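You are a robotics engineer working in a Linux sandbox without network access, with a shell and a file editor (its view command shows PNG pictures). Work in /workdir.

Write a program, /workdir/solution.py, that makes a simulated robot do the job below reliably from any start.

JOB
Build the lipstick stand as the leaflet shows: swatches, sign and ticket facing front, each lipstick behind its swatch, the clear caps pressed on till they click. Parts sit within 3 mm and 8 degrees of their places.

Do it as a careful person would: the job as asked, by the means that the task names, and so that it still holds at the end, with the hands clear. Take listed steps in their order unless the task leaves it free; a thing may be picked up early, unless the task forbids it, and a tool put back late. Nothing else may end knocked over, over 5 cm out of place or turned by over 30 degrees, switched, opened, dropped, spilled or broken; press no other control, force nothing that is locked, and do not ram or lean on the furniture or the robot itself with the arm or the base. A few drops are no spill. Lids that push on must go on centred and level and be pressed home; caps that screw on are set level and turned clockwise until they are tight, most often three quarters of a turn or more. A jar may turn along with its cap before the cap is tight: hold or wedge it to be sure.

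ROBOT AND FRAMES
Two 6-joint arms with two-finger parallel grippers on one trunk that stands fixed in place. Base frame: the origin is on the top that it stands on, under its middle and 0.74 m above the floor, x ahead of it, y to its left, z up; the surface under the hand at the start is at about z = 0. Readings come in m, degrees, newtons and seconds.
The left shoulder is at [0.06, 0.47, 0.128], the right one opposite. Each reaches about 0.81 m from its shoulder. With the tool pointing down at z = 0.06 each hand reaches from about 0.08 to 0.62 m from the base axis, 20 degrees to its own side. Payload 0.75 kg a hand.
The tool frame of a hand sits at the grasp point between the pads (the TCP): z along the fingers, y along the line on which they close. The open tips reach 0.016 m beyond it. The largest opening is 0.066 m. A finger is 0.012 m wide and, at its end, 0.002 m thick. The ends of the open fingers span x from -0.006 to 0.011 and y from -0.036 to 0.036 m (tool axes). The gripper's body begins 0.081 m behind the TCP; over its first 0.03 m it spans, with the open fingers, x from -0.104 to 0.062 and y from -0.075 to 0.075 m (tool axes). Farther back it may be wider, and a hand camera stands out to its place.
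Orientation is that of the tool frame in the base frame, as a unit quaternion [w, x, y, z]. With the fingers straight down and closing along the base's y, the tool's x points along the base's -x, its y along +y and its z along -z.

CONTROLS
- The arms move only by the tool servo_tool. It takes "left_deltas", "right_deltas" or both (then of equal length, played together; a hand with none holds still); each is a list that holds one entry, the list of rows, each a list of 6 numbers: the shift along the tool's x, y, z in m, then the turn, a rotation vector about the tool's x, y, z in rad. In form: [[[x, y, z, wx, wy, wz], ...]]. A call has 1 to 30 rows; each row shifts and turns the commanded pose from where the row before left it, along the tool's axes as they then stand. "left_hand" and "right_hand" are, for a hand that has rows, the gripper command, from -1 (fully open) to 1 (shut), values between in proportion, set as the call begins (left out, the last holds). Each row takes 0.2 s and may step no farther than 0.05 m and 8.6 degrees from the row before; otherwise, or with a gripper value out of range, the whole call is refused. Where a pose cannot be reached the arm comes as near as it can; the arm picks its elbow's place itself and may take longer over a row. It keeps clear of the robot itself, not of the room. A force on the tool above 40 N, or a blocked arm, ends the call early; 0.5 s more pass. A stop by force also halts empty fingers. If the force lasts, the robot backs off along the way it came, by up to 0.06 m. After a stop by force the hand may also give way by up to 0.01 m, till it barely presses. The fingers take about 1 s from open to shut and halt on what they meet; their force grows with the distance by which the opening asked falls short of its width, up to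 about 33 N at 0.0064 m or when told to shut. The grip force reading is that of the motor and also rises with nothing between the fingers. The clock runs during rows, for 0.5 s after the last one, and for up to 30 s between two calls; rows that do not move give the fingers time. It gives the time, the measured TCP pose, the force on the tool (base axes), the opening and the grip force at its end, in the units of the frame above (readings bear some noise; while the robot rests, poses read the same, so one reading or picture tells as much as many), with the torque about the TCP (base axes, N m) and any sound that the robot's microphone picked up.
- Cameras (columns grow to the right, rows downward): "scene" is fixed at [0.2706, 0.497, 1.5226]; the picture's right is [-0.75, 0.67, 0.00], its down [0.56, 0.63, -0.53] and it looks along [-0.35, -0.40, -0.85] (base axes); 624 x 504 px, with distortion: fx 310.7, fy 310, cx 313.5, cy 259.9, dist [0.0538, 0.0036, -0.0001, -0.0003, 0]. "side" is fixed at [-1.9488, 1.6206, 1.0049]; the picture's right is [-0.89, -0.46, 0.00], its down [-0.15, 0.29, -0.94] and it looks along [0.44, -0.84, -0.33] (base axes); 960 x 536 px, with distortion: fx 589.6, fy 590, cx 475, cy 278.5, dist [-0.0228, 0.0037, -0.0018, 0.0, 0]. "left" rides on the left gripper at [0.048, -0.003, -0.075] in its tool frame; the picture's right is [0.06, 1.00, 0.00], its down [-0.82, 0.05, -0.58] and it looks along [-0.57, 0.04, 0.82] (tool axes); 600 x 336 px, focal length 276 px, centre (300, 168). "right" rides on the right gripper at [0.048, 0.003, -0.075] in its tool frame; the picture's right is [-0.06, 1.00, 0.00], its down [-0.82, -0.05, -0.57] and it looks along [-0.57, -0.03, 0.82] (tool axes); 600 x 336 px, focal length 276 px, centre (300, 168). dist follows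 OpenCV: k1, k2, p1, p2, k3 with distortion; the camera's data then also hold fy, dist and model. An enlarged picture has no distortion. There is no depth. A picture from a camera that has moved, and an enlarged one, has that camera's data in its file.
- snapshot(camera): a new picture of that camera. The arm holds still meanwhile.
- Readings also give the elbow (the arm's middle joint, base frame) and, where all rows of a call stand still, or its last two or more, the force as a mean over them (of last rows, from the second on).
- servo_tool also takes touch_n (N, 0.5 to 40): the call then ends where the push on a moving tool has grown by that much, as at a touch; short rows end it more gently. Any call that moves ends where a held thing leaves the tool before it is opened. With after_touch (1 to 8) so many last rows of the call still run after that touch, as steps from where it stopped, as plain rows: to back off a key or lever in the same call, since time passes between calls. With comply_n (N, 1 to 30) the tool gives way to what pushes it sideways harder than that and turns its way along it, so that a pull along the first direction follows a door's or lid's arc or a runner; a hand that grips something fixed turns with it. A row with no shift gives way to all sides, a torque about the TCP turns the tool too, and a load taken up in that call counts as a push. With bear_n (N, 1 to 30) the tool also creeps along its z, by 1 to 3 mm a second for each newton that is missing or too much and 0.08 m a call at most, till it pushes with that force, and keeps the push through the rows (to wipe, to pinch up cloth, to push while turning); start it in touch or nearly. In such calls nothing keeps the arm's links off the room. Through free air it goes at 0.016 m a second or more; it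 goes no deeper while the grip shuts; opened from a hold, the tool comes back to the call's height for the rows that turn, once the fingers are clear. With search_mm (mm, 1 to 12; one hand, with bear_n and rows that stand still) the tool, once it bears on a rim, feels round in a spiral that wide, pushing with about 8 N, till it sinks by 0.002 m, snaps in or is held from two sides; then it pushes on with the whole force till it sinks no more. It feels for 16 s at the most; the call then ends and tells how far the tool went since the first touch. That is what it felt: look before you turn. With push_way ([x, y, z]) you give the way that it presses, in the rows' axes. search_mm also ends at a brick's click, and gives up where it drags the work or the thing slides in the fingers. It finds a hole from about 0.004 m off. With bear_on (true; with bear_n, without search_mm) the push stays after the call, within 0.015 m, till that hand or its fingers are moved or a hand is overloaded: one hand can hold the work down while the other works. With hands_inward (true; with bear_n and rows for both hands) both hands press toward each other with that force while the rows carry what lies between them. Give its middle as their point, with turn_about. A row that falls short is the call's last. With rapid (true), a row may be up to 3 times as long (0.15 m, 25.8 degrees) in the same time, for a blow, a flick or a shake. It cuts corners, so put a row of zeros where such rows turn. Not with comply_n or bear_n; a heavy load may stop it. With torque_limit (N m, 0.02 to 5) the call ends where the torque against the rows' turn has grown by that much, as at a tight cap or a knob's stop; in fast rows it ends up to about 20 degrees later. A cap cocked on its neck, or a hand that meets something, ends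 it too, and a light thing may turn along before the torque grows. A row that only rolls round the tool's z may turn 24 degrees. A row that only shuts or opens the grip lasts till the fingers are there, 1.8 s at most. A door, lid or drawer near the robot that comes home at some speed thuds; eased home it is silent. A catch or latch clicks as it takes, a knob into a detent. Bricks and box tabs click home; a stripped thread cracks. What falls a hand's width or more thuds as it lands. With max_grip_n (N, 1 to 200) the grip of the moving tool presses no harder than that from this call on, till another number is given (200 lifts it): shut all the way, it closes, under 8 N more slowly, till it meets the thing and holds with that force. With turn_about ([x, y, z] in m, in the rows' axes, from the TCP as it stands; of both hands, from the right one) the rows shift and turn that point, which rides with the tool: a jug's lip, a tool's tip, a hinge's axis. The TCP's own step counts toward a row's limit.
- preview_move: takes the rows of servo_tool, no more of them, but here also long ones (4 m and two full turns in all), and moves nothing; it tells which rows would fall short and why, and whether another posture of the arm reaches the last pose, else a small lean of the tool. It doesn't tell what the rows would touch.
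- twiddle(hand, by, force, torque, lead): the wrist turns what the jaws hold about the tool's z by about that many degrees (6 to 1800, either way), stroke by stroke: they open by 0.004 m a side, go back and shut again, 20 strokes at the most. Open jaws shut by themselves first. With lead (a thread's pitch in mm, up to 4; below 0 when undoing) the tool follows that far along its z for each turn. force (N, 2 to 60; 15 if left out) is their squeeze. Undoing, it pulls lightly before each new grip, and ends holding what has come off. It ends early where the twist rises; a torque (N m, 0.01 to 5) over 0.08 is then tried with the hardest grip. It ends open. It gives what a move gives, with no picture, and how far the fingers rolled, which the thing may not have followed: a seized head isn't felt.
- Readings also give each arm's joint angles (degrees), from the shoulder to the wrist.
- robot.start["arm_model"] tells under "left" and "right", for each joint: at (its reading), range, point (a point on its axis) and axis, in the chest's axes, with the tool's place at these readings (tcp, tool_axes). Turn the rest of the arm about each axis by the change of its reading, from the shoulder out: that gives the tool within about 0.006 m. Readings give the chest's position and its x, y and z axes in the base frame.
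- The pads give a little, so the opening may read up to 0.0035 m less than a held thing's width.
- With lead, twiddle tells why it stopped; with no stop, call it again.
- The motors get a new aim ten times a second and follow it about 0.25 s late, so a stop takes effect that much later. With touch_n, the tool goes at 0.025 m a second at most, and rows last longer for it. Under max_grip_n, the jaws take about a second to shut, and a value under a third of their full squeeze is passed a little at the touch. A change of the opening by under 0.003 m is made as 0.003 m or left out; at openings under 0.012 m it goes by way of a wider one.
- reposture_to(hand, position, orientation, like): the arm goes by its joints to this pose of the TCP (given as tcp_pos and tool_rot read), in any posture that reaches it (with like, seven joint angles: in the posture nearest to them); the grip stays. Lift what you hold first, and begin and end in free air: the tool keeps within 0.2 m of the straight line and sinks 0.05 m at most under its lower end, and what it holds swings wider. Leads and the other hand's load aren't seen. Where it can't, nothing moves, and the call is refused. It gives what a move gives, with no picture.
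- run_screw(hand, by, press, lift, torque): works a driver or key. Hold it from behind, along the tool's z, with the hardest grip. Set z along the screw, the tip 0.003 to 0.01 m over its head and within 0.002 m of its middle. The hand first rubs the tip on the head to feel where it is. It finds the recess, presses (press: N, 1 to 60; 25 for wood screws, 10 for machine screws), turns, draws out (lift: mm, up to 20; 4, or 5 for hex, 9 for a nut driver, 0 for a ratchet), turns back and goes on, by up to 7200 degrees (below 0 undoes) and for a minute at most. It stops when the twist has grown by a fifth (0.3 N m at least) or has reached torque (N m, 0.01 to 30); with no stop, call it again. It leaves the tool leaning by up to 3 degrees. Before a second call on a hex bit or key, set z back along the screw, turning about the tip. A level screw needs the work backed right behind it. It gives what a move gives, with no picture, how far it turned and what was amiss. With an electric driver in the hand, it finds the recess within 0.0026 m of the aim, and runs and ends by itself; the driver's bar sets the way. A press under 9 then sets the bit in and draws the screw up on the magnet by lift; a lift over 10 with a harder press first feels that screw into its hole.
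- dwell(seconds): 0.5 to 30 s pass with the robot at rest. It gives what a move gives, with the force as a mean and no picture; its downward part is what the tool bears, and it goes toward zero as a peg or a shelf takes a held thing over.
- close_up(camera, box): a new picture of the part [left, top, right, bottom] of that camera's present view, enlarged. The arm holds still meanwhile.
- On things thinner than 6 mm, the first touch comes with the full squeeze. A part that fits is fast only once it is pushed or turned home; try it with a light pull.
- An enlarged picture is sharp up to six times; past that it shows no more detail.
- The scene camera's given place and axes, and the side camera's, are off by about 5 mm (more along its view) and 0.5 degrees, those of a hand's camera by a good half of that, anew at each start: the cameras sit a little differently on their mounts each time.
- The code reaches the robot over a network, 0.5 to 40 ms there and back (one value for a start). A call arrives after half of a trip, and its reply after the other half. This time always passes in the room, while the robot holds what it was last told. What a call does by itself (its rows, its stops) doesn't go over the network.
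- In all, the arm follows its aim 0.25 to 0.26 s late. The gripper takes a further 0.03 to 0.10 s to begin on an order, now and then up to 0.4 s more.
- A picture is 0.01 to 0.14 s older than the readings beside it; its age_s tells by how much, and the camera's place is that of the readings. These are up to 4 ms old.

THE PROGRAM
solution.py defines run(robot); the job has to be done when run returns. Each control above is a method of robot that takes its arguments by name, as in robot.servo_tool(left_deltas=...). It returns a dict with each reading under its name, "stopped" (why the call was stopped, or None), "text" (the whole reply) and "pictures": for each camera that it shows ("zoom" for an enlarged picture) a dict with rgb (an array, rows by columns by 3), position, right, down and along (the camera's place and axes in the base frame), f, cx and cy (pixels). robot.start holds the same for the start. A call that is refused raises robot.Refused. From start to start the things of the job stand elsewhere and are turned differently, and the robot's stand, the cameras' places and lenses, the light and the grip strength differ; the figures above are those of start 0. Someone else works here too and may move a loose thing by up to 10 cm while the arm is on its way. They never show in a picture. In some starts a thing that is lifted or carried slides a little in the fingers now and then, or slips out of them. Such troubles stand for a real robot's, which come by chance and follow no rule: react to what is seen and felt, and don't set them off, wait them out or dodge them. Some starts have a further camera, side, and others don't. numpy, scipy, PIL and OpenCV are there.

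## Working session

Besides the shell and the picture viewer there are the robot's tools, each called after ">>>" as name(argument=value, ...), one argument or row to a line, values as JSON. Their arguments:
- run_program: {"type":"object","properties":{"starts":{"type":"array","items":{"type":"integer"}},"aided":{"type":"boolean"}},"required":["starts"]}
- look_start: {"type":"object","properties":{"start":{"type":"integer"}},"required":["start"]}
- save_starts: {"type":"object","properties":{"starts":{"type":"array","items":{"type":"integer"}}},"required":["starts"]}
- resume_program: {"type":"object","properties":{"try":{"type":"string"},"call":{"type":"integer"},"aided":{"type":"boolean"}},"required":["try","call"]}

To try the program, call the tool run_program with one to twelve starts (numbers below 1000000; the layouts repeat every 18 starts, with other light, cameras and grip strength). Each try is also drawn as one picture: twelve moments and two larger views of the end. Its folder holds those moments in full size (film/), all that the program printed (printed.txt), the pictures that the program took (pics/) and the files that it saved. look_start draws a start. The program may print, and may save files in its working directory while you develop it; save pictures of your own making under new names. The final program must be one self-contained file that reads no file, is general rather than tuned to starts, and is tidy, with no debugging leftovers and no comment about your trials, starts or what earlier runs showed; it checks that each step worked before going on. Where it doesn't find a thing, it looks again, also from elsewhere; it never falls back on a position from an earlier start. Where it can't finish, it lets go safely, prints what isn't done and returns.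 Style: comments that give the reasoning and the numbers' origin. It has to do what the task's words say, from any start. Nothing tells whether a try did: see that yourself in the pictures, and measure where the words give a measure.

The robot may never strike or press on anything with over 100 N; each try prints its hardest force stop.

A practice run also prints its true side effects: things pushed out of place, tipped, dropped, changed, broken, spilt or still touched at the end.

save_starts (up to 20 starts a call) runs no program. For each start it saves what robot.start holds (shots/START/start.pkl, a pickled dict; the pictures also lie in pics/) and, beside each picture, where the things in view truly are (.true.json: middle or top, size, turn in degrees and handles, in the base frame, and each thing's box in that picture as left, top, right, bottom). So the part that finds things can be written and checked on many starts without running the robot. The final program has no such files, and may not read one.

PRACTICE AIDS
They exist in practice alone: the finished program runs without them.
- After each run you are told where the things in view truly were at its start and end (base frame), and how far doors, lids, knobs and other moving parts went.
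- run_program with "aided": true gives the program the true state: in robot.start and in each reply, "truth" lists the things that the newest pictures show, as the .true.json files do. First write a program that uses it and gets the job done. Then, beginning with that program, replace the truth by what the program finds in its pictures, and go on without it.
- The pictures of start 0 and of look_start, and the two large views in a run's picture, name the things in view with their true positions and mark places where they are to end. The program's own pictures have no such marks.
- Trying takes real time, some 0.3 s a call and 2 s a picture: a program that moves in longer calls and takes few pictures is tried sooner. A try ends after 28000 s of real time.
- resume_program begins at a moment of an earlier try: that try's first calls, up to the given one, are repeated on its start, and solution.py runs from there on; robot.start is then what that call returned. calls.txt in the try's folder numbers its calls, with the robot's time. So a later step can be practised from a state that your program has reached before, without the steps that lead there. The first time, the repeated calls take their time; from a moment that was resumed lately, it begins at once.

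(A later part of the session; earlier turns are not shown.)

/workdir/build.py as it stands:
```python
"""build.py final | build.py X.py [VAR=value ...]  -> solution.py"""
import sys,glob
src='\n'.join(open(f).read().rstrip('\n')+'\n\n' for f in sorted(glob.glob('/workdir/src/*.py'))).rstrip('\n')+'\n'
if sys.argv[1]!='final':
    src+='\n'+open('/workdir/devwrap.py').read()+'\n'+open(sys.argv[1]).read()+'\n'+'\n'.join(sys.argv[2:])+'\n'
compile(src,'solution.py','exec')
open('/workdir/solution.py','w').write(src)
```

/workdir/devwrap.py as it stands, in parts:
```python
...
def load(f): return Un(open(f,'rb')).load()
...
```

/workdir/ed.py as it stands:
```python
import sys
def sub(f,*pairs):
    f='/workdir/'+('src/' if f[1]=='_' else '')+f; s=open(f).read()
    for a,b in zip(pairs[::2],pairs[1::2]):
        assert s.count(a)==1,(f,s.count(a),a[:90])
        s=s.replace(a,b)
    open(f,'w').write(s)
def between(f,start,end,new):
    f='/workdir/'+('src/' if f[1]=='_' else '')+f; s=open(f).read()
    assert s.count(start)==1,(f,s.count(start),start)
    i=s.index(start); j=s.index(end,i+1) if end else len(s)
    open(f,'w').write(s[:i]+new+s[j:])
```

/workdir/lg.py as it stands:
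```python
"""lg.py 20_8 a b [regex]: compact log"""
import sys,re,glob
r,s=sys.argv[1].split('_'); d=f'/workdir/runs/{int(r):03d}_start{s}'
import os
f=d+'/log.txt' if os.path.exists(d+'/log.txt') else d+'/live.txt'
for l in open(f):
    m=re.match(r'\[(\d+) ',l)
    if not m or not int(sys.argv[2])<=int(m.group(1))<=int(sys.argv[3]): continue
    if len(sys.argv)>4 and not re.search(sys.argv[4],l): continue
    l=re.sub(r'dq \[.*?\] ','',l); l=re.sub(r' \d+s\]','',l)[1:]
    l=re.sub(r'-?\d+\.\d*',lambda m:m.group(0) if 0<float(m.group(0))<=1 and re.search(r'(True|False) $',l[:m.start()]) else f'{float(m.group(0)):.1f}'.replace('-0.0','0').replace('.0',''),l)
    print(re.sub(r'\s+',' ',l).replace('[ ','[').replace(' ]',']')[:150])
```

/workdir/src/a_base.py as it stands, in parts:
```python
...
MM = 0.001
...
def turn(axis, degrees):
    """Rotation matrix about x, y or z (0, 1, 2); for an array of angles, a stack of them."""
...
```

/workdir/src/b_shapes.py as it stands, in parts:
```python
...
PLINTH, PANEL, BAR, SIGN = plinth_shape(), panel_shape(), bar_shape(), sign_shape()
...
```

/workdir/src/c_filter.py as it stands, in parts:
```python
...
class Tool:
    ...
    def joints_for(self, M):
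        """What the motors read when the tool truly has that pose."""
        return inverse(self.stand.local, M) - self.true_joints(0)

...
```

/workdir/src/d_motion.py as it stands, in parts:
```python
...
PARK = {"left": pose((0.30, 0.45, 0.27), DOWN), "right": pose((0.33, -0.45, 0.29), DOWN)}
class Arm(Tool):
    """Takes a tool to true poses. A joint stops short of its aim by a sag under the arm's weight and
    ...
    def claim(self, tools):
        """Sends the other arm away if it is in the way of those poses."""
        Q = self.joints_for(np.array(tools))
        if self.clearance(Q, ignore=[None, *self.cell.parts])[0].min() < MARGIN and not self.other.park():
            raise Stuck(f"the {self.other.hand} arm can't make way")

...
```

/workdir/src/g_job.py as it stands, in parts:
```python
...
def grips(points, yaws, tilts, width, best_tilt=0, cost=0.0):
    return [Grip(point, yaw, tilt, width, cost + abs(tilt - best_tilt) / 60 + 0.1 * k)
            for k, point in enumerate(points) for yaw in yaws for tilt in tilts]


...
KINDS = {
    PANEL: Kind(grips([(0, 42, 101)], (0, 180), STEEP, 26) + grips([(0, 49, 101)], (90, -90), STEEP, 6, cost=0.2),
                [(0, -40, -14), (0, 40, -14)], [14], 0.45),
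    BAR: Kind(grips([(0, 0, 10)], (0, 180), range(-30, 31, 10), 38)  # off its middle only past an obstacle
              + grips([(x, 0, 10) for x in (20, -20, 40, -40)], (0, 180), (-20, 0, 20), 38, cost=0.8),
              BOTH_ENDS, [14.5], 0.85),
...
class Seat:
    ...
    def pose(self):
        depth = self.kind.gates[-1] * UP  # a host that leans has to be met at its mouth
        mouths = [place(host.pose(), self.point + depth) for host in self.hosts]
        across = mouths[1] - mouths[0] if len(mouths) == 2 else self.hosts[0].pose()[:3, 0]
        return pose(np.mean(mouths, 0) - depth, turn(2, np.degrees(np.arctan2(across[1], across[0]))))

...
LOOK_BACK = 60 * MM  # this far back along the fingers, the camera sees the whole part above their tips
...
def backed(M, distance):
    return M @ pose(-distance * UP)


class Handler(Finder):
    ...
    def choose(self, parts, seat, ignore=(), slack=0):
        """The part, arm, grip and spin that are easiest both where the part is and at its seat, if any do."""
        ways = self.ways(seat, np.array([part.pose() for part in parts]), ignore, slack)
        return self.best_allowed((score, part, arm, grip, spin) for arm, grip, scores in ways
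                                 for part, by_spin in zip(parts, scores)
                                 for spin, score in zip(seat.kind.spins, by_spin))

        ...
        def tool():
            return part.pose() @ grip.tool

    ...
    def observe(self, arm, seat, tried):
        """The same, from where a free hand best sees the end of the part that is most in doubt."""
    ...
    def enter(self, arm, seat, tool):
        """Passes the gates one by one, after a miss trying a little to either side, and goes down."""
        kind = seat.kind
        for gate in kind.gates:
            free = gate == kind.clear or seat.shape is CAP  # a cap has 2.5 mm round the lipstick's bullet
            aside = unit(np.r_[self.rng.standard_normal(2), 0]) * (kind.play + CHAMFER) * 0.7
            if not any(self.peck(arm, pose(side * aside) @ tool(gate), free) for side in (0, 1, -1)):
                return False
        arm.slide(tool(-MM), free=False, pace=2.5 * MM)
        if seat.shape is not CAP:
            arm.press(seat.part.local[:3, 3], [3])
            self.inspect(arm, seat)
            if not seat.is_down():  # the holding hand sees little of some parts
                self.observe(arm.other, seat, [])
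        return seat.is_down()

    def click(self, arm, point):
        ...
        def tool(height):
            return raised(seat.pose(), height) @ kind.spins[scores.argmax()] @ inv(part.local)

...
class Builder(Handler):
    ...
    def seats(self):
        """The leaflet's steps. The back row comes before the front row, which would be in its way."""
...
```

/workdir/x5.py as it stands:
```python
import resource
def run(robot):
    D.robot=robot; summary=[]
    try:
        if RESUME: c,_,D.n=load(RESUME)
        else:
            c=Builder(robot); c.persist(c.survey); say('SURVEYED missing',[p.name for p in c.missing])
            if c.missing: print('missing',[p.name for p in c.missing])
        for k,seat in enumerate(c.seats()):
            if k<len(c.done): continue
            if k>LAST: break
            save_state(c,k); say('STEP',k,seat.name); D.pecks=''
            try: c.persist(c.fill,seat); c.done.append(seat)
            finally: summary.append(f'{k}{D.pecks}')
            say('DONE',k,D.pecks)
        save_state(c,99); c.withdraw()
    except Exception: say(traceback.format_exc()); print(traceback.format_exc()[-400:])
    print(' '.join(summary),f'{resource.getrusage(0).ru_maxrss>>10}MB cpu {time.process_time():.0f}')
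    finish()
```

>>> run_program(
  starts=[76,77,61,83,84,85,86,87,88,89],
  aided=true,
)

```text
start 76: the program ran to its end; ended at 1457 s after 912 calls; force stops 0; side effects: none; picture: runs/042_start76/film.png
truly, at the start (base frame, m): lipstick stand plinth middle [0.273, 0.035, 0.011], turned -73.0 degrees; stepped side panel middle [0.341, 0.26, 0.066], turned -90.0 degrees; stepped side panel middle [0.341, 0.2, 0.066], turned -90.0 degrees; pale swatch bar middle [0.353, -0.23, 0.008], turned -101.0 degrees; dark swatch bar middle [0.448, -0.234, 0.008], turned -95.0 degrees; header sign middle [0.453, 0.28, 0.047], turned -90.0 degrees; price ticket middle [0.336, 0.34, 0.028], turned -90.0 degrees; white swab cup middle [0.167, 0.222, 0.021], turned -78.0 degrees; grey swab cup middle [0.223, 0.304, 0.021], turned -123.0 degrees; beige lipstick middle [0.158, -0.252, 0.034], turned -90.0 degrees; pink lipstick middle [0.277, -0.13, 0.034], turned -110.0 degrees; orange lipstick middle [0.151, -0.32, 0.034], turned -107.0 degrees; red lipstick middle [0.149, -0.177, 0.034], turned -104.0 degrees; purple lipstick middle [0.159, -0.376, 0.034], turned -82.0 degrees; brown lipstick middle [0.27, -0.243, 0.034], turned -73.0 degrees; lipstick cap middle [0.278, -0.195, 0.022], turned -80.0 degrees
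truly, at the end (base frame, m): lipstick stand plinth middle [0.273, 0.035, 0.011], turned -73.0 degrees; stepped side panel middle [0.272, 0.124, 0.07], turned -73.0 degrees; stepped side panel middle [0.323, -0.038, 0.07], turned -73.0 degrees; pale swatch bar middle [0.265, 0.033, 0.046], turned -72.0 degrees; dark swatch bar middle [0.305, 0.046, 0.086], turned -73.0 degrees; header sign middle [0.337, 0.056, 0.145], turned -73.0 degrees; price ticket middle [0.21, 0.016, 0.032], turned -73.0 degrees; grey swab cup middle [0.24, -0.053, 0.035], turned 0.0 degrees; beige lipstick middle [0.25, 0.078, 0.076], turned 155.0 degrees; pink lipstick middle [0.264, 0.033, 0.076], turned 149.0 degrees; orange lipstick middle [0.279, -0.011, 0.076], turned 106.0 degrees; red lipstick middle [0.292, 0.091, 0.116], turned 137.0 degrees; purple lipstick middle [0.306, 0.047, 0.116], turned 100.0 degrees; brown lipstick middle [0.32, 0.002, 0.116], turned -160.0 degrees; lipstick cap middle [0.306, 0.047, 0.136], turned -170.0 degrees; lipstick cap middle [0.32, 0.002, 0.136], turned 156.0 degrees
0+H 1+H 2+H 3+H 4+++H 5+H 6x+H 7+H 8-+H 9+H 10+H 11++H(16) 12+--+H(12) 13+-+H(12) 14++H(20) 15++H(12) 16++H(12) 17+H 18+H 19+H 356MB cpu 153
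calls 912 pics 161 2086s

start 77: the program ran to its end; ended at 1345 s after 839 calls; force stops 0; side effects: none; picture: runs/042_start77/film.png
truly, at the start (base frame, m): lipstick stand plinth middle [0.264, -0.046, 0.011], turned -95.0 degrees; stepped side panel middle [0.341, 0.21, 0.066], turned -90.0 degrees; stepped side panel middle [0.341, 0.15, 0.066], turned -90.0 degrees; pale swatch bar middle [0.352, -0.334, 0.008], turned -78.0 degrees; dark swatch bar middle [0.449, -0.271, 0.008], turned -89.0 degrees; header sign middle [0.453, 0.23, 0.047], turned -90.0 degrees; price ticket middle [0.336, 0.29, 0.028], turned -90.0 degrees; white swab cup middle [0.132, 0.057, 0.021], turned -107.0 degrees; grey swab cup middle [0.099, 0.15, 0.021], turned -97.0 degrees; beige lipstick middle [0.155, -0.34, 0.034], turned -93.0 degrees; pink lipstick middle [0.398, -0.061, 0.034], turned -123.0 degrees; orange lipstick middle [0.265, -0.445, 0.034], turned -70.0 degrees; red lipstick middle [0.393, -0.18, 0.034], turned -62.0 degrees; purple lipstick middle [0.281, -0.402, 0.034], turned -84.0 degrees; brown lipstick middle [0.262, -0.295, 0.034], turned -115.0 degrees; lipstick cap middle [0.269, -0.226, 0.022], turned -52.0 degrees
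truly, at the end (base frame, m): lipstick stand plinth middle [0.264, -0.046, 0.011], turned -95.0 degrees; stepped side panel middle [0.282, -0.132, 0.07], turned -95.0 degrees; stepped side panel middle [0.296, 0.037, 0.07], turned -95.0 degrees; pale swatch bar middle [0.256, -0.044, 0.046], turned -95.0 degrees; dark swatch bar middle [0.298, -0.048, 0.086], turned -95.0 degrees; header sign middle [0.331, -0.052, 0.145], turned -95.0 degrees; price ticket middle [0.198, -0.04, 0.032], turned -95.0 degrees; white swab cup middle [0.213, 0.034, 0.035], turned 23.0 degrees; grey swab cup middle [0.2, -0.116, 0.035], turned 35.0 degrees; beige lipstick middle [0.26, 0.003, 0.076], turned 113.0 degrees; pink lipstick middle [0.256, -0.043, 0.076], turned 128.0 degrees; orange lipstick middle [0.252, -0.09, 0.076], turned 17.0 degrees; red lipstick middle [0.302, 0.0, 0.116], turned -141.0 degrees; purple lipstick middle [0.298, -0.048, 0.116], turned 32.0 degrees; brown lipstick middle [0.294, -0.095, 0.116], turned 136.0 degrees; lipstick cap middle [0.302, 0.0, 0.136], turned -148.0 degrees
0+H 1+H 2+H 3+H 4+++H 5+H 6+H 7+H 8+H 9+H 10+H 11+-+H(16) 12++H(20) 13++H(12) 14+--+H(12) 15++H(20) 16++H(20) 17+H 18+H 19-+H 308MB cpu 110
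calls 839 pics 154 1932s

start 61: the program ran to its end; ended at 1418 s after 996 calls; force stops 0; side effects: none; picture: runs/042_start61/film.png
truly, at the start (base frame, m): lipstick stand plinth middle [0.25, -0.037, 0.011], turned -81.0 degrees; stepped side panel middle [0.341, 0.21, 0.066], turned -90.0 degrees; stepped side panel middle [0.341, 0.15, 0.066], turned -90.0 degrees; pale swatch bar middle [0.332, -0.278, 0.008], turned -82.0 degrees; dark swatch bar middle [0.417, -0.279, 0.008], turned -97.0 degrees; header sign middle [0.453, 0.23, 0.047], turned -90.0 degrees; price ticket middle [0.336, 0.29, 0.028], turned -90.0 degrees; white swab cup middle [0.105, 0.127, 0.021], turned -124.0 degrees; grey swab cup middle [0.168, 0.22, 0.021], turned -99.0 degrees; beige lipstick middle [0.253, -0.336, 0.034], turned -81.0 degrees; pink lipstick middle [0.255, -0.191, 0.034], turned -77.0 degrees; orange lipstick middle [0.338, -0.44, 0.034], turned -111.0 degrees; red lipstick middle [0.251, -0.247, 0.034], turned -78.0 degrees; purple lipstick middle [0.171, -0.366, 0.034], turned -77.0 degrees; brown lipstick middle [0.271, -0.294, 0.034], turned -90.0 degrees; sponge applicator middle [0.266, 0.448, 0.013], turned -90.0 degrees
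truly, at the end (base frame, m): lipstick stand plinth middle [0.25, -0.037, 0.011], turned -81.0 degrees; stepped side panel middle [0.262, 0.051, 0.07], turned -81.0 degrees; stepped side panel middle [0.288, -0.117, 0.07], turned -81.0 degrees; pale swatch bar middle [0.242, -0.037, 0.046], turned -81.0 degrees; dark swatch bar middle [0.282, -0.031, 0.086], turned -82.0 degrees; header sign middle [0.316, -0.027, 0.145], turned -81.0 degrees; price ticket middle [0.184, -0.047, 0.032], turned -81.0 degrees; white swab cup middle [0.18, 0.029, 0.035], turned 139.0 degrees; grey swab cup middle [0.204, -0.12, 0.035], turned 45.0 degrees; beige lipstick middle [0.235, 0.009, 0.076], turned 169.0 degrees; pink lipstick middle [0.242, -0.037, 0.076], turned 157.0 degrees; orange lipstick middle [0.249, -0.084, 0.076], turned -26.0 degrees; red lipstick middle [0.275, 0.016, 0.116], turned 170.0 degrees; purple lipstick middle [0.282, -0.031, 0.116], turned 111.0 degrees; brown lipstick middle [0.289, -0.078, 0.116], turned 8.0 degrees; lipstick cap middle [0.235, 0.009, 0.096], turned 149.0 degrees
0-+H 1+H 2+H 3+H 4+---h-+++H 5+H 6+H 7+H 8+H 9+H 10+H 11++H(12) 12++H(4) 13++H(8) 14++H(20) 15++H(12) 16++H(20) 17+H 18+H 19+H 310MB cpu 102
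calls 996 pics 151 2033s

start 83: the program ran to its end; ended at 1383 s after 838 calls; force stops 0; side effects: none; picture: runs/042_start83/film.png
truly, at the start (base frame, m): lipstick stand plinth middle [0.305, -0.012, 0.011], turned -95.0 degrees; stepped side panel middle [0.341, 0.21, 0.066], turned -90.0 degrees; stepped side panel middle [0.341, 0.15, 0.066], turned -90.0 degrees; pale swatch bar middle [0.34, -0.345, 0.008], turned -104.0 degrees; dark swatch bar middle [0.429, -0.364, 0.008], turned -94.0 degrees; header sign middle [0.453, 0.23, 0.047], turned -90.0 degrees; price ticket middle [0.336, 0.29, 0.028], turned -90.0 degrees; white swab cup middle [0.138, 0.133, 0.021], turned -85.0 degrees; grey swab cup middle [0.133, 0.239, 0.021], turned -101.0 degrees; beige lipstick middle [0.143, -0.265, 0.034], turned -67.0 degrees; pink lipstick middle [0.333, -0.208, 0.034], turned -99.0 degrees; orange lipstick middle [0.252, -0.443, 0.034], turned -99.0 degrees; red lipstick middle [0.275, -0.194, 0.034], turned -118.0 degrees; purple lipstick middle [0.169, -0.376, 0.034], turned -72.0 degrees; brown lipstick middle [0.27, -0.293, 0.034], turned -92.0 degrees; brown eyeshadow middle [0.266, 0.555, 0.004], turned -90.0 degrees
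truly, at the end (base frame, m): lipstick stand plinth middle [0.305, -0.012, 0.011], turned -95.0 degrees; stepped side panel middle [0.323, -0.099, 0.07], turned -95.0 degrees; stepped side panel middle [0.337, 0.07, 0.07], turned -95.0 degrees; pale swatch bar middle [0.297, -0.01, 0.046], turned -95.0 degrees; dark swatch bar middle [0.339, -0.014, 0.086], turned -95.0 degrees; header sign middle [0.372, -0.017, 0.145], turned -95.0 degrees; price ticket middle [0.239, -0.007, 0.032], turned -95.0 degrees; white swab cup middle [0.255, 0.067, 0.035], turned 45.0 degrees; grey swab cup middle [0.241, -0.082, 0.035], turned 29.0 degrees; beige lipstick middle [0.301, 0.036, 0.076], turned 138.0 degrees; pink lipstick middle [0.297, -0.01, 0.076], turned 167.0 degrees; orange lipstick middle [0.293, -0.057, 0.076], turned 151.0 degrees; red lipstick middle [0.343, 0.033, 0.116], turned -48.0 degrees; purple lipstick middle [0.339, -0.014, 0.116], turned 39.0 degrees; brown lipstick middle [0.335, -0.061, 0.116], turned 141.0 degrees; lipstick cap middle [0.297, -0.01, 0.096], turned 152.0 degrees
Setback at the dark bar: the right arm fell short.
Setback at the dark bar: the right arm fell short.
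0+H 1+H 2+H 3+h!!+H 4+++H 5+H 6+H 7+H 8+H 9+H 10+H 11++H(12) 12++H(12) 13+-+H(16) 14++H(20) 15+--+H(20) 16++H(16) 17-+H 18+H 19+H 305MB cpu 96
calls 838 pics 152 1931s

start 84: the program ran to its end; ended at 1221 s after 767 calls; force stops 0; side effects: none; picture: runs/042_start84/film.png
truly, at the start (base frame, m): lipstick stand plinth middle [0.291, -0.026, 0.011], turned -106.0 degrees; stepped side panel middle [0.341, 0.21, 0.066], turned -90.0 degrees; stepped side panel middle [0.341, 0.15, 0.066], turned -90.0 degrees; pale swatch bar middle [0.351, -0.336, 0.008], turned -104.0 degrees; dark swatch bar middle [0.44, -0.311, 0.008], turned -87.0 degrees; header sign middle [0.453, 0.23, 0.047], turned -90.0 degrees; price ticket middle [0.336, 0.29, 0.028], turned -90.0 degrees; white swab cup middle [0.103, 0.08, 0.021], turned -62.0 degrees; grey swab cup middle [0.226, 0.145, 0.021], turned -75.0 degrees; beige lipstick middle [0.279, -0.344, 0.034], turned -81.0 degrees; pink lipstick middle [0.331, -0.19, 0.034], turned -68.0 degrees; orange lipstick middle [0.28, -0.497, 0.034], turned -101.0 degrees; red lipstick middle [0.277, -0.217, 0.034], turned -99.0 degrees; purple lipstick middle [0.269, -0.419, 0.034], turned -105.0 degrees; eye brush middle [0.266, 0.492, 0.013], turned -90.0 degrees; sponge applicator middle [0.266, 0.448, 0.013], turned -90.0 degrees
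truly, at the end (base frame, m): lipstick stand plinth middle [0.291, -0.026, 0.011], turned -106.0 degrees; stepped side panel middle [0.291, -0.114, 0.07], turned -106.0 degrees; stepped side panel middle [0.338, 0.049, 0.07], turned -106.0 degrees; pale swatch bar middle [0.283, -0.023, 0.046], turned -106.0 degrees; dark swatch bar middle [0.323, -0.035, 0.086], turned -106.0 degrees; header sign middle [0.355, -0.045, 0.145], turned -106.0 degrees; price ticket middle [0.227, -0.008, 0.032], turned -106.0 degrees; white swab cup middle [0.256, 0.062, 0.035], turned 71.0 degrees; grey swab cup middle [0.215, -0.083, 0.035], turned -128.0 degrees; beige lipstick middle [0.296, 0.022, 0.076], turned -23.0 degrees; pink lipstick middle [0.283, -0.023, 0.076], turned -173.0 degrees; orange lipstick middle [0.27, -0.068, 0.076], turned 4.0 degrees; red lipstick middle [0.336, 0.011, 0.116], turned -42.0 degrees; purple lipstick middle [0.323, -0.035, 0.116], turned 122.0 degrees; brown lipstick middle [0.31, -0.079, 0.116], turned -34.0 degrees; lipstick cap middle [0.323, -0.035, 0.136], turned -58.0 degrees
0+H 1+H 2+H 3+H 4+++H 5+H 6+H 7+H 8+H 9+H 10+H 11+--+H(12) 12++H(16) 13++H(20) 14++H(12) 15++H(20) 16++H(12) 17+H 18+H 19+H 308MB cpu 95
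calls 767 pics 147 1719s

start 85: the program ran to its end; ended at 1253 s after 768 calls; force stops 0; side effects: none; picture: runs/042_start85/film.png
truly, at the start (base frame, m): lipstick stand plinth middle [0.247, -0.031, 0.011], turned -109.0 degrees; stepped side panel middle [0.341, 0.21, 0.066], turned -90.0 degrees; stepped side panel middle [0.341, 0.15, 0.066], turned -90.0 degrees; pale swatch bar middle [0.364, -0.344, 0.008], turned -86.0 degrees; dark swatch bar middle [0.437, -0.213, 0.008], turned -87.0 degrees; header sign middle [0.453, 0.23, 0.047], turned -90.0 degrees; price ticket middle [0.336, 0.29, 0.028], turned -90.0 degrees; white swab cup middle [0.203, 0.165, 0.021], turned -98.0 degrees; grey swab cup middle [0.258, 0.278, 0.021], turned -123.0 degrees; beige lipstick middle [0.164, -0.238, 0.034], turned -84.0 degrees; pink lipstick middle [0.304, -0.194, 0.034], turned -92.0 degrees; red lipstick middle [0.148, -0.191, 0.034], turned -88.0 degrees; purple lipstick middle [0.25, -0.397, 0.034], turned -85.0 degrees; brown lipstick middle [0.255, -0.343, 0.034], turned -85.0 degrees; lipstick cap middle [0.258, -0.251, 0.022], turned -103.0 degrees; lipstick cap middle [0.303, -0.255, 0.022], turned -69.0 degrees
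truly, at the end (base frame, m): lipstick stand plinth middle [0.247, -0.031, 0.011], turned -109.0 degrees; stepped side panel middle [0.244, -0.119, 0.07], turned -109.0 degrees; stepped side panel middle [0.299, 0.042, 0.07], turned -109.0 degrees; pale swatch bar middle [0.24, -0.029, 0.046], turned -109.0 degrees; dark swatch bar middle [0.28, -0.041, 0.086], turned -109.0 degrees; header sign middle [0.312, -0.052, 0.145], turned -109.0 degrees; price ticket middle [0.185, -0.009, 0.032], turned -109.0 degrees; white swab cup middle [0.217, 0.058, 0.035], turned 17.0 degrees; grey swab cup middle [0.169, -0.083, 0.035], turned -171.0 degrees; beige lipstick middle [0.255, 0.015, 0.076], turned 136.0 degrees; pink lipstick middle [0.24, -0.029, 0.076], turned 175.0 degrees; orange lipstick middle [0.225, -0.073, 0.076], turned 2.0 degrees; red lipstick middle [0.295, 0.003, 0.116], turned -62.0 degrees; purple lipstick middle [0.28, -0.041, 0.116], turned 122.0 degrees; brown lipstick middle [0.265, -0.086, 0.116], turned 136.0 degrees; lipstick cap middle [0.255, 0.015, 0.096], turned 93.0 degrees
0+H 1+H 2+H 3+H 4++-+H 5+H 6+H 7+H 8+H 9+H 10xxxx+H 11++H(20)S 12++H(16) 13++H(16) 14++H(24)S 15+-+H(12) 16+-+H(20) 17+H 18+H 19+H 308MB cpu 97
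calls 768 pics 147 1812s

start 86: the program ran to its end; ended at 1402 s after 860 calls; force stops 0; side effects: none; picture: runs/042_start86/film.png
truly, at the start (base frame, m): lipstick stand plinth middle [0.322, 0.029, 0.011], turned -87.0 degrees; stepped side panel middle [0.341, 0.26, 0.066], turned -90.0 degrees; stepped side panel middle [0.341, 0.2, 0.066], turned -90.0 degrees; pale swatch bar middle [0.347, -0.227, 0.008], turned -98.0 degrees; dark swatch bar middle [0.428, -0.205, 0.008], turned -91.0 degrees; header sign middle [0.453, 0.28, 0.047], turned -90.0 degrees; price ticket middle [0.336, 0.34, 0.028], turned -90.0 degrees; white swab cup middle [0.136, 0.076, 0.021], turned -92.0 degrees; grey swab cup middle [0.182, 0.245, 0.021], turned -62.0 degrees; beige lipstick middle [0.282, -0.291, 0.034], turned -83.0 degrees; pink lipstick middle [0.148, -0.119, 0.034], turned -53.0 degrees; orange lipstick middle [0.392, -0.426, 0.034], turned -73.0 degrees; red lipstick middle [0.269, -0.145, 0.034], turned -122.0 degrees; purple lipstick middle [0.143, -0.349, 0.034], turned -97.0 degrees; brown lipstick middle [0.155, -0.208, 0.034], turned -99.0 degrees; lipstick stand leaflet middle [0.604, -0.31, 0.133], turned -86.0 degrees
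truly, at the end (base frame, m): lipstick stand plinth middle [0.322, 0.029, 0.011], turned -87.0 degrees; stepped side panel middle [0.351, -0.054, 0.07], turned -87.0 degrees; stepped side panel middle [0.343, 0.115, 0.07], turned -87.0 degrees; pale swatch bar middle [0.314, 0.03, 0.046], turned -87.0 degrees; dark swatch bar middle [0.356, 0.031, 0.086], turned -87.0 degrees; header sign middle [0.389, 0.033, 0.145], turned -87.0 degrees; price ticket middle [0.255, 0.026, 0.032], turned -87.0 degrees; white swab cup middle [0.26, 0.101, 0.035], turned 63.0 degrees; grey swab cup middle [0.268, -0.048, 0.035], turned -87.0 degrees; beige lipstick middle [0.311, 0.076, 0.076], turned -155.0 degrees; pink lipstick middle [0.314, 0.029, 0.076], turned 10.0 degrees; orange lipstick middle [0.316, -0.017, 0.076], turned 43.0 degrees; red lipstick middle [0.354, 0.078, 0.116], turned -56.0 degrees; purple lipstick middle [0.356, 0.031, 0.116], turned 14.0 degrees; sponge applicator middle [0.266, 0.498, 0.013], turned -90.0 degrees; eye brush middle [0.266, 0.542, 0.013], turned -90.0 degrees
Setback at the grey cup: the cup isn't where it was.
0+H 1+H 2+H 3+H 4+++H 5+H 6x+H 7+H 8+H 9+H 10-+H 11++H(16) 12++h++H(16) 13++H(16) 14++H(20) 15++H(8) 16++H(12) 17+H 18+H 19!+H 304MB cpu 100
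calls 860 pics 164 2067s

start 87: the program ran to its end; ended at 1300 s after 816 calls; force stops 0; side effects: none; picture: runs/042_start87/film.png
truly, at the start (base frame, m): lipstick stand plinth middle [0.28, -0.031, 0.011], turned -82.0 degrees; stepped side panel middle [0.341, 0.21, 0.066], turned -90.0 degrees; stepped side panel middle [0.341, 0.15, 0.066], turned -90.0 degrees; pale swatch bar middle [0.371, -0.3, 0.008], turned -93.0 degrees; dark swatch bar middle [0.457, -0.296, 0.008], turned -89.0 degrees; header sign middle [0.453, 0.23, 0.047], turned -90.0 degrees; price ticket middle [0.336, 0.29, 0.028], turned -90.0 degrees; white swab cup middle [0.188, 0.126, 0.021], turned -90.0 degrees; grey swab cup middle [0.211, 0.207, 0.021], turned -78.0 degrees; beige lipstick middle [0.298, -0.337, 0.034], turned -89.0 degrees; pink lipstick middle [0.32, -0.198, 0.034], turned -94.0 degrees; orange lipstick middle [0.26, -0.482, 0.034], turned -128.0 degrees; red lipstick middle [0.172, -0.262, 0.034], turned -98.0 degrees; purple lipstick middle [0.255, -0.435, 0.034], turned -119.0 degrees; brown lipstick middle [0.272, -0.213, 0.034], turned -80.0 degrees; lipstick cap middle [0.154, -0.204, 0.022], turned -114.0 degrees
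truly, at the end (base frame, m): lipstick stand plinth middle [0.28, -0.031, 0.011], turned -82.0 degrees; stepped side panel middle [0.293, 0.057, 0.07], turned -82.0 degrees; stepped side panel middle [0.316, -0.111, 0.07], turned -82.0 degrees; pale swatch bar middle [0.272, -0.031, 0.046], turned -82.0 degrees; dark swatch bar middle [0.313, -0.025, 0.086], turned -82.0 degrees; header sign middle [0.346, -0.022, 0.145], turned -82.0 degrees; price ticket middle [0.214, -0.04, 0.032], turned -82.0 degrees; white swab cup middle [0.212, 0.037, 0.035], turned -126.0 degrees; grey swab cup middle [0.233, -0.113, 0.035], turned 52.0 degrees; beige lipstick middle [0.265, 0.015, 0.076], turned -172.0 degrees; pink lipstick middle [0.272, -0.03, 0.076], turned 169.0 degrees; orange lipstick middle [0.278, -0.077, 0.076], turned -17.0 degrees; red lipstick middle [0.307, 0.022, 0.116], turned -32.0 degrees; purple lipstick middle [0.313, -0.024, 0.116], turned 38.0 degrees; brown lipstick middle [0.319, -0.072, 0.116], turned 4.0 degrees; lipstick cap middle [0.319, -0.072, 0.136], turned -62.0 degrees
0+H 1+H 2+H 3+H 4+++H 5+H 6+H 7+H 8+H 9+H 10+H 11+---h+-+H(12) 12+--+H(12) 13++H(16) 14++H(16) 15++H(16) 16++H(16) 17+H 18+H 19+H 312MB cpu 103
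calls 816 pics 155 1902s

start 88: the program ran to its end; ended at 1363 s after 868 calls; force stops 0; side effects: none; picture: runs/042_start88/film.png
truly, at the start (base frame, m): lipstick stand plinth middle [0.279, -0.006, 0.011], turned -94.0 degrees; stepped side panel middle [0.341, 0.21, 0.066], turned -90.0 degrees; stepped side panel middle [0.341, 0.15, 0.066], turned -90.0 degrees; pale swatch bar middle [0.369, -0.297, 0.008], turned -88.0 degrees; dark swatch bar middle [0.435, -0.322, 0.008], turned -85.0 degrees; header sign middle [0.453, 0.23, 0.047], turned -90.0 degrees; price ticket middle [0.336, 0.29, 0.028], turned -90.0 degrees; white swab cup middle [0.197, 0.154, 0.021], turned -58.0 degrees; grey swab cup middle [0.175, 0.233, 0.021], turned -103.0 degrees; beige lipstick middle [0.315, -0.294, 0.034], turned -94.0 degrees; pink lipstick middle [0.195, -0.149, 0.034], turned -94.0 degrees; orange lipstick middle [0.138, -0.373, 0.034], turned -72.0 degrees; red lipstick middle [0.27, -0.177, 0.034], turned -67.0 degrees; purple lipstick middle [0.268, -0.373, 0.034], turned -83.0 degrees; brown lipstick middle [0.159, -0.291, 0.034], turned -105.0 degrees; sponge applicator middle [0.266, 0.448, 0.013], turned -90.0 degrees
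truly, at the end (base frame, m): lipstick stand plinth middle [0.279, -0.006, 0.011], turned -94.0 degrees; stepped side panel middle [0.31, 0.077, 0.07], turned -93.0 degrees; stepped side panel middle [0.299, -0.092, 0.07], turned -93.0 degrees; pale swatch bar middle [0.271, -0.005, 0.046], turned -94.0 degrees; dark swatch bar middle [0.313, -0.007, 0.086], turned -94.0 degrees; header sign middle [0.346, -0.009, 0.145], turned -94.0 degrees; price ticket middle [0.213, -0.002, 0.032], turned -93.0 degrees; white swab cup middle [0.226, 0.072, 0.035], turned 74.0 degrees; grey swab cup middle [0.217, -0.077, 0.035], turned 13.0 degrees; beige lipstick middle [0.274, 0.042, 0.076], turned 173.0 degrees; pink lipstick middle [0.271, -0.005, 0.076], turned -33.0 degrees; orange lipstick middle [0.268, -0.052, 0.076], turned 75.0 degrees; red lipstick middle [0.316, 0.04, 0.116], turned -160.0 degrees; purple lipstick middle [0.312, -0.007, 0.116], turned 136.0 degrees; brown lipstick middle [0.31, -0.054, 0.116], turned 120.0 degrees; lipstick cap middle [0.274, 0.042, 0.096], turned 127.0 degrees
0+H 1+H 2+H 3+H 4+++H 5+H 6+H 7+H 8+H 9+H 10M-+H 11++H(16) 12++H(12) 13++H(16) 14+-+H(20) 15++H(16) 16++H(16) 17+H 18+H 19+H 367MB cpu 105
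calls 867 pics 154 1965s

start 89: the program ran to its end; ended at 1325 s after 792 calls; force stops 0; side effects: none; picture: runs/042_start89/film.png
truly, at the start (base frame, m): lipstick stand plinth middle [0.291, -0.037, 0.011], turned -90.0 degrees; stepped side panel middle [0.341, 0.21, 0.066], turned -90.0 degrees; stepped side panel middle [0.341, 0.15, 0.066], turned -90.0 degrees; pale swatch bar middle [0.345, -0.292, 0.008], turned -91.0 degrees; dark swatch bar middle [0.43, -0.343, 0.008], turned -96.0 degrees; header sign middle [0.453, 0.23, 0.047], turned -90.0 degrees; price ticket middle [0.336, 0.29, 0.028], turned -90.0 degrees; white swab cup middle [0.177, 0.121, 0.021], turned -83.0 degrees; grey swab cup middle [0.203, 0.218, 0.021], turned -99.0 degrees; beige lipstick middle [0.283, -0.352, 0.034], turned -87.0 degrees; pink lipstick middle [0.284, -0.183, 0.034], turned -108.0 degrees; orange lipstick middle [0.148, -0.358, 0.034], turned -78.0 degrees; red lipstick middle [0.179, -0.141, 0.034], turned -86.0 degrees; purple lipstick middle [0.275, -0.407, 0.034], turned -55.0 degrees; brown lipstick middle [0.27, -0.262, 0.034], turned -101.0 degrees; lipstick stand leaflet middle [0.578, -0.336, 0.133], turned -90.0 degrees
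truly, at the end (base frame, m): lipstick stand plinth middle [0.291, -0.037, 0.011], turned -90.0 degrees; stepped side panel middle [0.317, -0.122, 0.07], turned -90.0 degrees; stepped side panel middle [0.316, 0.049, 0.07], turned -90.0 degrees; pale swatch bar middle [0.283, -0.036, 0.046], turned -90.0 degrees; dark swatch bar middle [0.324, -0.036, 0.086], turned -90.0 degrees; header sign middle [0.358, -0.036, 0.145], turned -90.0 degrees; price ticket middle [0.226, -0.038, 0.032], turned -90.0 degrees; white swab cup middle [0.234, 0.038, 0.035], turned -113.0 degrees; grey swab cup middle [0.234, -0.111, 0.035], turned 7.0 degrees; beige lipstick middle [0.284, 0.011, 0.076], turned 166.0 degrees; pink lipstick middle [0.284, -0.037, 0.076], turned 161.0 degrees; orange lipstick middle [0.283, -0.083, 0.076], turned -3.0 degrees; red lipstick middle [0.324, 0.01, 0.116], turned -42.0 degrees; purple lipstick middle [0.325, -0.036, 0.116], turned 66.0 degrees; brown lipstick middle [0.325, -0.083, 0.116], turned -26.0 degrees; lipstick cap middle [0.325, -0.036, 0.136], turned 167.0 degrees
Setback at the white cup: the cup isn't where it was.
0-+H 1+H 2+H 3+H 4++-+H 5+H 6+H 7+H 8+H 9+H 10x+H 11++H(20) 12++H(16) 13++H(12) 14++H(20) 15+--+H(16) 16++H(16) 17+H 18!+H 19+H 304MB cpu 97
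calls 792 pics 151 1916s
```

```bash
cd /workdir; n=$(grep -o "^\[[0-9]* .*STEP 3" runs/042_start83/log.txt | grep -o "[0-9]*" | head -1); m=$(grep -o "^\[[0-9]* .*DONE 3" runs/042_start83/log.txt | grep -o "[0-9]*" | head -1); python lg.py 42_83 $((n+1)) $m | cut -c1-150 | head -90
```

```text
190 choose bar [432.3 -361.2 0] right toolz [0 0 -1] toolx [1 0 0] w=38 spin 0 t=0.6 
191 grip right 56 -> 56.5 0 
193 follow_chain right 26 mm [-1.9 -0.3 -0.3] F [-0.3, 1, 3.4] w=56.5 
194 track right f=353 bar True 0.96 n=179 z=1 [-0.5 0 0 0 0 0.1] 
195 slide right 4 mm [-0.4 -0.1 1] F [0.9, -0.7, 3] w=56.5 
195 settle right 0 calls [-0.4 -0.1 1 -0.4 -0.1 0.9] 
196 track right f=276 bar True 0.98 n=181 z=0.6 [-0.1 0.1 0 0 0 0] 
197 slide right 5 mm [-0.2 -0.6 0.3] F [0.8, 1.1, 3.8] w=56.5 
198 settle right 1 calls [-0.5 0.6 0.1 -0.5 0.5 0] 
199 grip right 0 -> 37.5 25.4 
200 slide right 8 mm [-1.7 -1.2 -1.9] F [1, 0.4, -6] w=37.5 
201 follow_chain right 30 mm [-0.3 0.2 -0.6] F [8.5, 15.6, 0.5] w=37.5 
202 slide right 2 mm [0.5 -0.9 -0.1] F [7.7, 14.1, -0.5] w=37.5 
203 track right f=276 panel True 1.00 n=33 z=0.3 [0.1 0.1 -0.2 0.1 0 -0.1] 
203 track right f=276 panel False 0 n=0 z=0 [0 0 0 0 0 0] 
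203 track right f=276 bar True 0.84 n=172 z=3.1 [1.8 -1.2 -1.1 0 -1.4 0.3] 
203 best_views 20 doubt 1.1 t=0.2 
205 follow_chain left 37 mm [-0.2 1 -0.5] F [-0.3, -0.3, 2.9] w=66 
206 track left f=849 panel False 0 n=0 z=0 [0 0 0 0 0 0] 
206 track left f=849 panel True 0.99 n=74 z=0.7 [-0.1 0.5 0.4 -0.1 -0.1 0] 
206 track left f=849 bar True 0.92 n=169 z=1.6 [-1.3 -0.4 -2.7 -0.7 2.1 0.1] 
206 best_views 151 doubt 1.1 t=0.5 
208 follow_chain left 30 mm [1.2 0.9 -0.2] F [1.4, -0.6, 2.9] w=66 
209 track left f=934 panel True 0.98 n=137 z=1.1 [-0.2 0.3 0.1 -0.2 0 0.1] 
209 track left f=934 panel False 0 n=0 z=0 [0 0 0 0 0 0] 
209 track left f=934 bar True 0.92 n=106 z=1.6 [0 0.2 -1.2 -0.1 -0.4 -0.1] 
209 best_views 23 doubt 0.7 t=0.2 
209 route left True t=1.5 [27.4 39.4 249.8 123] 
211 follow_chain left 36 mm [2.2 0.2 1.5] F [-0.2, -0.9, 3.4] w=66 
212 track left f=889 panel False 0 n=0 z=0 [0 0 0 0 0 0] 
212 track left f=889 panel True 1.00 n=31 z=0.7 [0.3 -0.2 0 -0.1 -0.1 -0.2] 
212 track left f=889 bar True 0.92 n=169 z=2.6 [-0.1 -0.6 1 0.1 -0.1 -0.3] 
213 slide right 4 mm [0.8 -1.5 -1.3] F [-7.3, -11, -4.3] w=37.5 
217 settle right 4 calls [0.4 -0.1 1 0.5 -0.1 0.9] 
218 peck right 3 mm [0.1 -0.1 2.8] F [-1.4, -2.3, 2.3] w=37.5 
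219 peck right 3 mm [0 0.6 3.6] F [1, 2.1, 4.7] w=37.5 
219 PECK True 
220 slide right 6 mm [0.6 2.2 9.1] F [3.5, 9.2, 15.6] w=37.5 
221 press 3 mm [0 0 0] F [5.5, 8.4, 10.5] w=37.5 
222 track right f=276 panel True 0.83 n=24 z=1 [-0.8 1.2 -0.1 0.1 -2.5 -2.1] 
222 track right f=276 panel False 0 n=0 z=0 [0 0 0 0 0 0] 
222 track right f=276 bar True 0.90 n=171 z=1.7 [0.7 0.3 -0.1 -0.2 -6.2 0.3] 
222 seat error bar 1.9 15.5 5 
222 best_views 25 doubt 3.6 t=0.2 
223 follow_chain left 23 mm [-1.6 -0.9 -0.9] F [-1.5, 10.9, -3.4] w=66 
224 track left f=276 panel True 1.00 n=54 z=1.3 [0.5 0.2 0.2 0.1 1.1 3.5] 
224 track left f=276 panel True 0.88 n=80 z=1.9 [-1.3 0.3 -0.5 0 -0.1 1.2] 
224 track left f=276 bar True 0.95 n=325 z=1.8 [0.5 -0.3 0.8 -0.5 0.1 -0.1] 
224 seat error bar 0.7 15.8 5 
224 HOME False 
225 slide right 2 mm [-0.2 -0.4 -0.7] F [2.3, 2.9, -4.7] w=37.5 
226 TEXT right hand out of reach, approached as far as the arm can: row 3 (row 3: the arm would meet the other arm; short by 0 m and 1 degrees) 
226 TROUBLE dark bar the right arm fell short 
227 TEXT right hand out of reach, approached as far as the arm can: row 1 (row 1: the arm would meet the other arm; short by 0 m and 3 degrees) 
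228 TEXT right hand out of reach, approached as far as the arm can: row 1 (row 1: the arm would meet the other arm; short by 0 m and 2 degrees) 
228 TROUBLE dark bar the right arm fell short 
229 grip left 66 -> 66 0.1 
230 slide left 9 mm [-0.4 -0.3 0.9] F [0.7, -2.5, -3.5] w=66 
231 slide right 6 mm [-0.4 -0.5 21.3] F [1.3, 1.6, -5.8] w=37.5 
233 follow_chain right 4 mm [0.2 -0.5 -0.5] F [1.7, 0.8, 2.7] w=37.5 
234 slide right 2 mm [-0.1 -0.5 -0.6] F [0.2, 2, 2.4] w=37.5 
235 track right f=276 panel True 0.98 n=45 z=1.9 [0.4 -0.2 -1.6 0.4 0.1 0.1] 
235 track right f=276 panel False 0 n=0 z=0 [0 0 0 0 0 0] 
235 track right f=276 bar True 0.91 n=174 z=0.4 [-0.1 0.1 0.1 0 -0.1 0.1] 
235 best_views 30 doubt 1.5 t=0.2 
237 follow_chain left 5 mm [0.2 -0.5 0.5] F [-1.3, 12, -5.9] w=66 
238 track left f=751 panel False 0 n=0 z=0 [0 0 0 0 0 0] 
238 track left f=751 panel True 1.00 n=69 z=1.8 [1.2 -0.4 0.2 0 0.1 -0.5] 
238 track left f=751 bar True 0.96 n=168 z=1.6 [-0.2 -0.1 -1 0 0.3 0] 
238 best_views 151 doubt 1 t=0.5 
240 follow_chain left 29 mm [0.8 -1.1 1.5] F [8.8, -8.1, 3.9] w=66 
241 track left f=852 panel True 0.93 n=115 z=2.5 [-0.1 -1.1 1 0.1 0.8 -0.9] 
241 track left f=852 panel False 0 n=0 z=0 [0 0 0 0 0 0] 
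241 track left f=852 bar True 0.98 n=130 z=0.9 [1.7 0.7 -2.9 2.1 -0.8 -0.1] 
241 best_views 39 doubt 1.4 t=0.2 
243 TEXT left hand out of reach, approached as far as the arm can: row 8 (row 8: the arm would meet the other arm; short by 0 m and 3 degrees) 
245 follow_chain left 10 mm [-0.6 0.2 1.1] F [1.2, -15, -1.1] w=66 
246 track left f=608 panel False 0 n=0 z=0 [0 0 0 0 0 0] 
246 track left f=608 panel True 1.00 n=88 z=1.7 [0.6 -0.2 -0.8 -0.3 0 -0.1] 
246 track left f=608 bar True 0.83 n=168 z=2.7 [-0.9 0.1 2.6 -0.5 0.3 -0.1] 
247 slide right 4 mm [0.2 0.4 0.5] F [-6.4, -9.5, -3.3] w=37.5 
252 settle right 5 calls [-0.5 0.1 -0.6 -0.3 0.1 -0.4] 
253 peck right 3 mm [0.2 0.1 1.7] F [-0.8, -0.9, 2] w=37.5 
254 peck right 3 mm [0.1 0 1.9] F [0, -0.5, 1.3] w=37.5 
254 PECK True 
255 slide right 5 mm [-0.7 0.7 1.4] F [5.7, 10.7, 6.1] w=37.5 
256 press 3 mm [0 -0.3 0] F [2.9, 8, 10.6] w=37.5 
257 track right f=276 panel True 0.93 n=28 z=0.5 [-0.1 0.2 0.2 0 0 0] 
257 track right f=276 panel False 0 n=0 z=0 [0 0 0 0 0 0] 
257 track right f=276 bar True 0.90 n=163 z=0.4 [0 0 -0.1 0 0 0] 
```

```bash
cd /workdir && cat > t.py <<'EOF'
from ed import *
sub('g_job.py','''                self.observe(arm.other, seat, [])
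''','''                self.observe(arm.other, seat, [])
                arm.claim([tool(kind.clear + 20 * MM), backed(tool(0), LOOK_BACK)])
''')
EOF
python t.py && python build.py x5.py SAVE_PICS=True MAX_TROUBLE=4 && cat > c4.py <<'EOF'
from c1 import *
Arm.may=lambda s,M:True
FS=sorted(glob.glob('runs/042_start84/state_*.pkl'))[:20]
def job(f):
    c,k,n=load(f)
    for p in c.parts:
        if p.colours is None: p.colours=np.zeros((max(len(p.stock.patches),1),3))
    seat=list(itertools.islice(c.seats(),k+1))[-1]; parts=c.loose(seat.shape)[:2]; out=[]
    for a in c.arms: a.q=a.joints_for(PARK[a.hand])
    for x,y,h in itertools.product((.22,.35),(-.07,.05),(-130,-115,-90,-65,-50)):
        c.plinth.local=pose((x,y,0),turn(2,h))
        loose=[p for p in c.loose() if p not in parts and p is not c.plinth]
        if not c.choose(parts,seat,loose): out.append((x,y,h,bool(c.choose(parts,seat,loose,slack=3))))
    return k,seat.name,out
if __name__=='__main__':
    with mp.Pool(2) as P:
        for r in P.imap(job,FS): print(*r)
EOF
time python c4.py
```

```text
0 right panel []
1 left panel []
2 pale bar []
3 dark bar [(0.35, 0.05, -50, False)]
4 sign [(0.22, -0.07, -130, False), (0.35, -0.07, -130, False), (0.35, -0.07, -115, False), (0.35, -0.07, -90, False), (0.35, 0.05, -130, False)]
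5 back left lipstick []
6 back middle lipstick []
7 back right lipstick []
8 front left lipstick []
9 front middle lipstick []
10 front right lipstick []
11 cap of the back left lipstick []
12 cap of the back middle lipstick []
13 cap of the back right lipstick []
14 cap of the front left lipstick []
15 cap of the front middle lipstick []
16 cap of the front right lipstick []
17 ticket []
18 white cup []
19 grey cup [(0.22, 0.05, -115, False), (0.22, 0.05, -90, False), (0.22, 0.05, -65, False), (0.22, 0.05, -50, False)]
real	0m43.327s
user	1m23.405s
sys	0m0.913s
```

```bash
cd /workdir && cat > c5.py <<'EOF'
from c1 import *
Arm.may=lambda s,M:True
FS=sorted(glob.glob('runs/042_start84/state_*.pkl'))
def job(k):
    c,k,n=load(FS[k])
    for p in c.parts:
        if p.colours is None: p.colours=np.zeros((max(len(p.stock.patches),1),3))
    seat=list(itertools.islice(c.seats(),k+1))[-1]; parts=c.loose(seat.shape)[:2]; out=[seat.name]
    for a in c.arms: a.q=a.joints_for(PARK[a.hand])
    loose=[p for p in c.loose() if p not in parts and p is not c.plinth]
    for x in (.22,.24,.26,.31,.33,.35):
        row=f'x={x:.2f} '
        for y in (-.07,-.04,0,.03,.05):
            for h in (-130,-120,-110,-100,-90,-75,-60,-50):
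                c.plinth.local=pose((x,y,0),turn(2,h))
                row+='.' if c.choose(parts,seat,loose) else 's' if c.choose(parts,seat,loose,slack=3) else '#'
            row+='  '
        out.append(row)
    return '\n'.join(out)
if __name__=='__main__':
    with mp.Pool(2) as P:
        for r in P.imap(job,(3,4,19)): print(r)
EOF
time python c5.py
```

```text
dark bar
x=0.22 ........  ........  ........  ........  ........  
x=0.24 ........  ........  ........  ........  ........  
x=0.26 ........  ........  ........  ........  ........  
x=0.31 ........  ........  ........  ........  ........  
x=0.33 ........  ........  ........  ........  .......#  
x=0.35 ........  ........  ........  .......#  .......#  
sign
x=0.22 ##......  #.......  ........  ........  ........  
x=0.24 ##......  #.......  ........  ........  ........  
x=0.26 ###.....  ##......  ........  ........  ........  
x=0.31 ####....  ###.....  ##......  #.......  ........  
x=0.33 #####...  ####....  ##......  #.......  #.......  
x=0.35 #####...  ####....  ###.....  ##......  #.......  
grey cup
x=0.22 ........  ........  ........  .....s#s  .s#s####  
x=0.24 ........  ........  ........  ......ss  ..s#s##s  
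x=0.26 ........  ........  ........  .......s  ...s#s##  
x=0.31 ........  ........  ........  ........  ........  
x=0.33 ........  ........  ........  ........  ........  
x=0.35 ........  ........  ........  ........  ........  
real	1m39.846s
user	2m15.022s
sys	0m0.143s
```

```bash
cd /workdir && cat > c6.py <<'EOF'
from c5 import *
KINDS[SIGN].grips=grips([(0, 0, 75)], (0, 180), range(-75,76,15), 3)
KINDS[BAR].grips+=grips([(0, 0, 10)], (0, 180), (-40,40), 38)
if __name__=='__main__':
    with mp.Pool(2) as P:
        for r in P.imap(job,(3,4)): print(r)
EOF
time python c6.py
```

```text
dark bar
x=0.22 ........  ........  ........  ........  ........  
x=0.24 ........  ........  ........  ........  ........  
x=0.26 ........  ........  ........  ........  ........  
x=0.31 ........  ........  ........  ........  ........  
x=0.33 ........  ........  ........  ........  .......#  
x=0.35 ........  ........  ........  .......#  .......#  
sign
x=0.22 ##......  #.......  ........  ........  ........  
x=0.24 ##......  #.......  ........  ........  ........  
x=0.26 ###.....  ##......  ........  ........  ........  
x=0.31 ####....  ###.....  ##......  #.......  ........  
x=0.33 #####...  ####....  ##......  #.......  #.......  
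x=0.35 #####...  ####....  ###.....  ##......  #.......  
real	0m39.100s
user	0m54.968s
sys	0m0.126s
```

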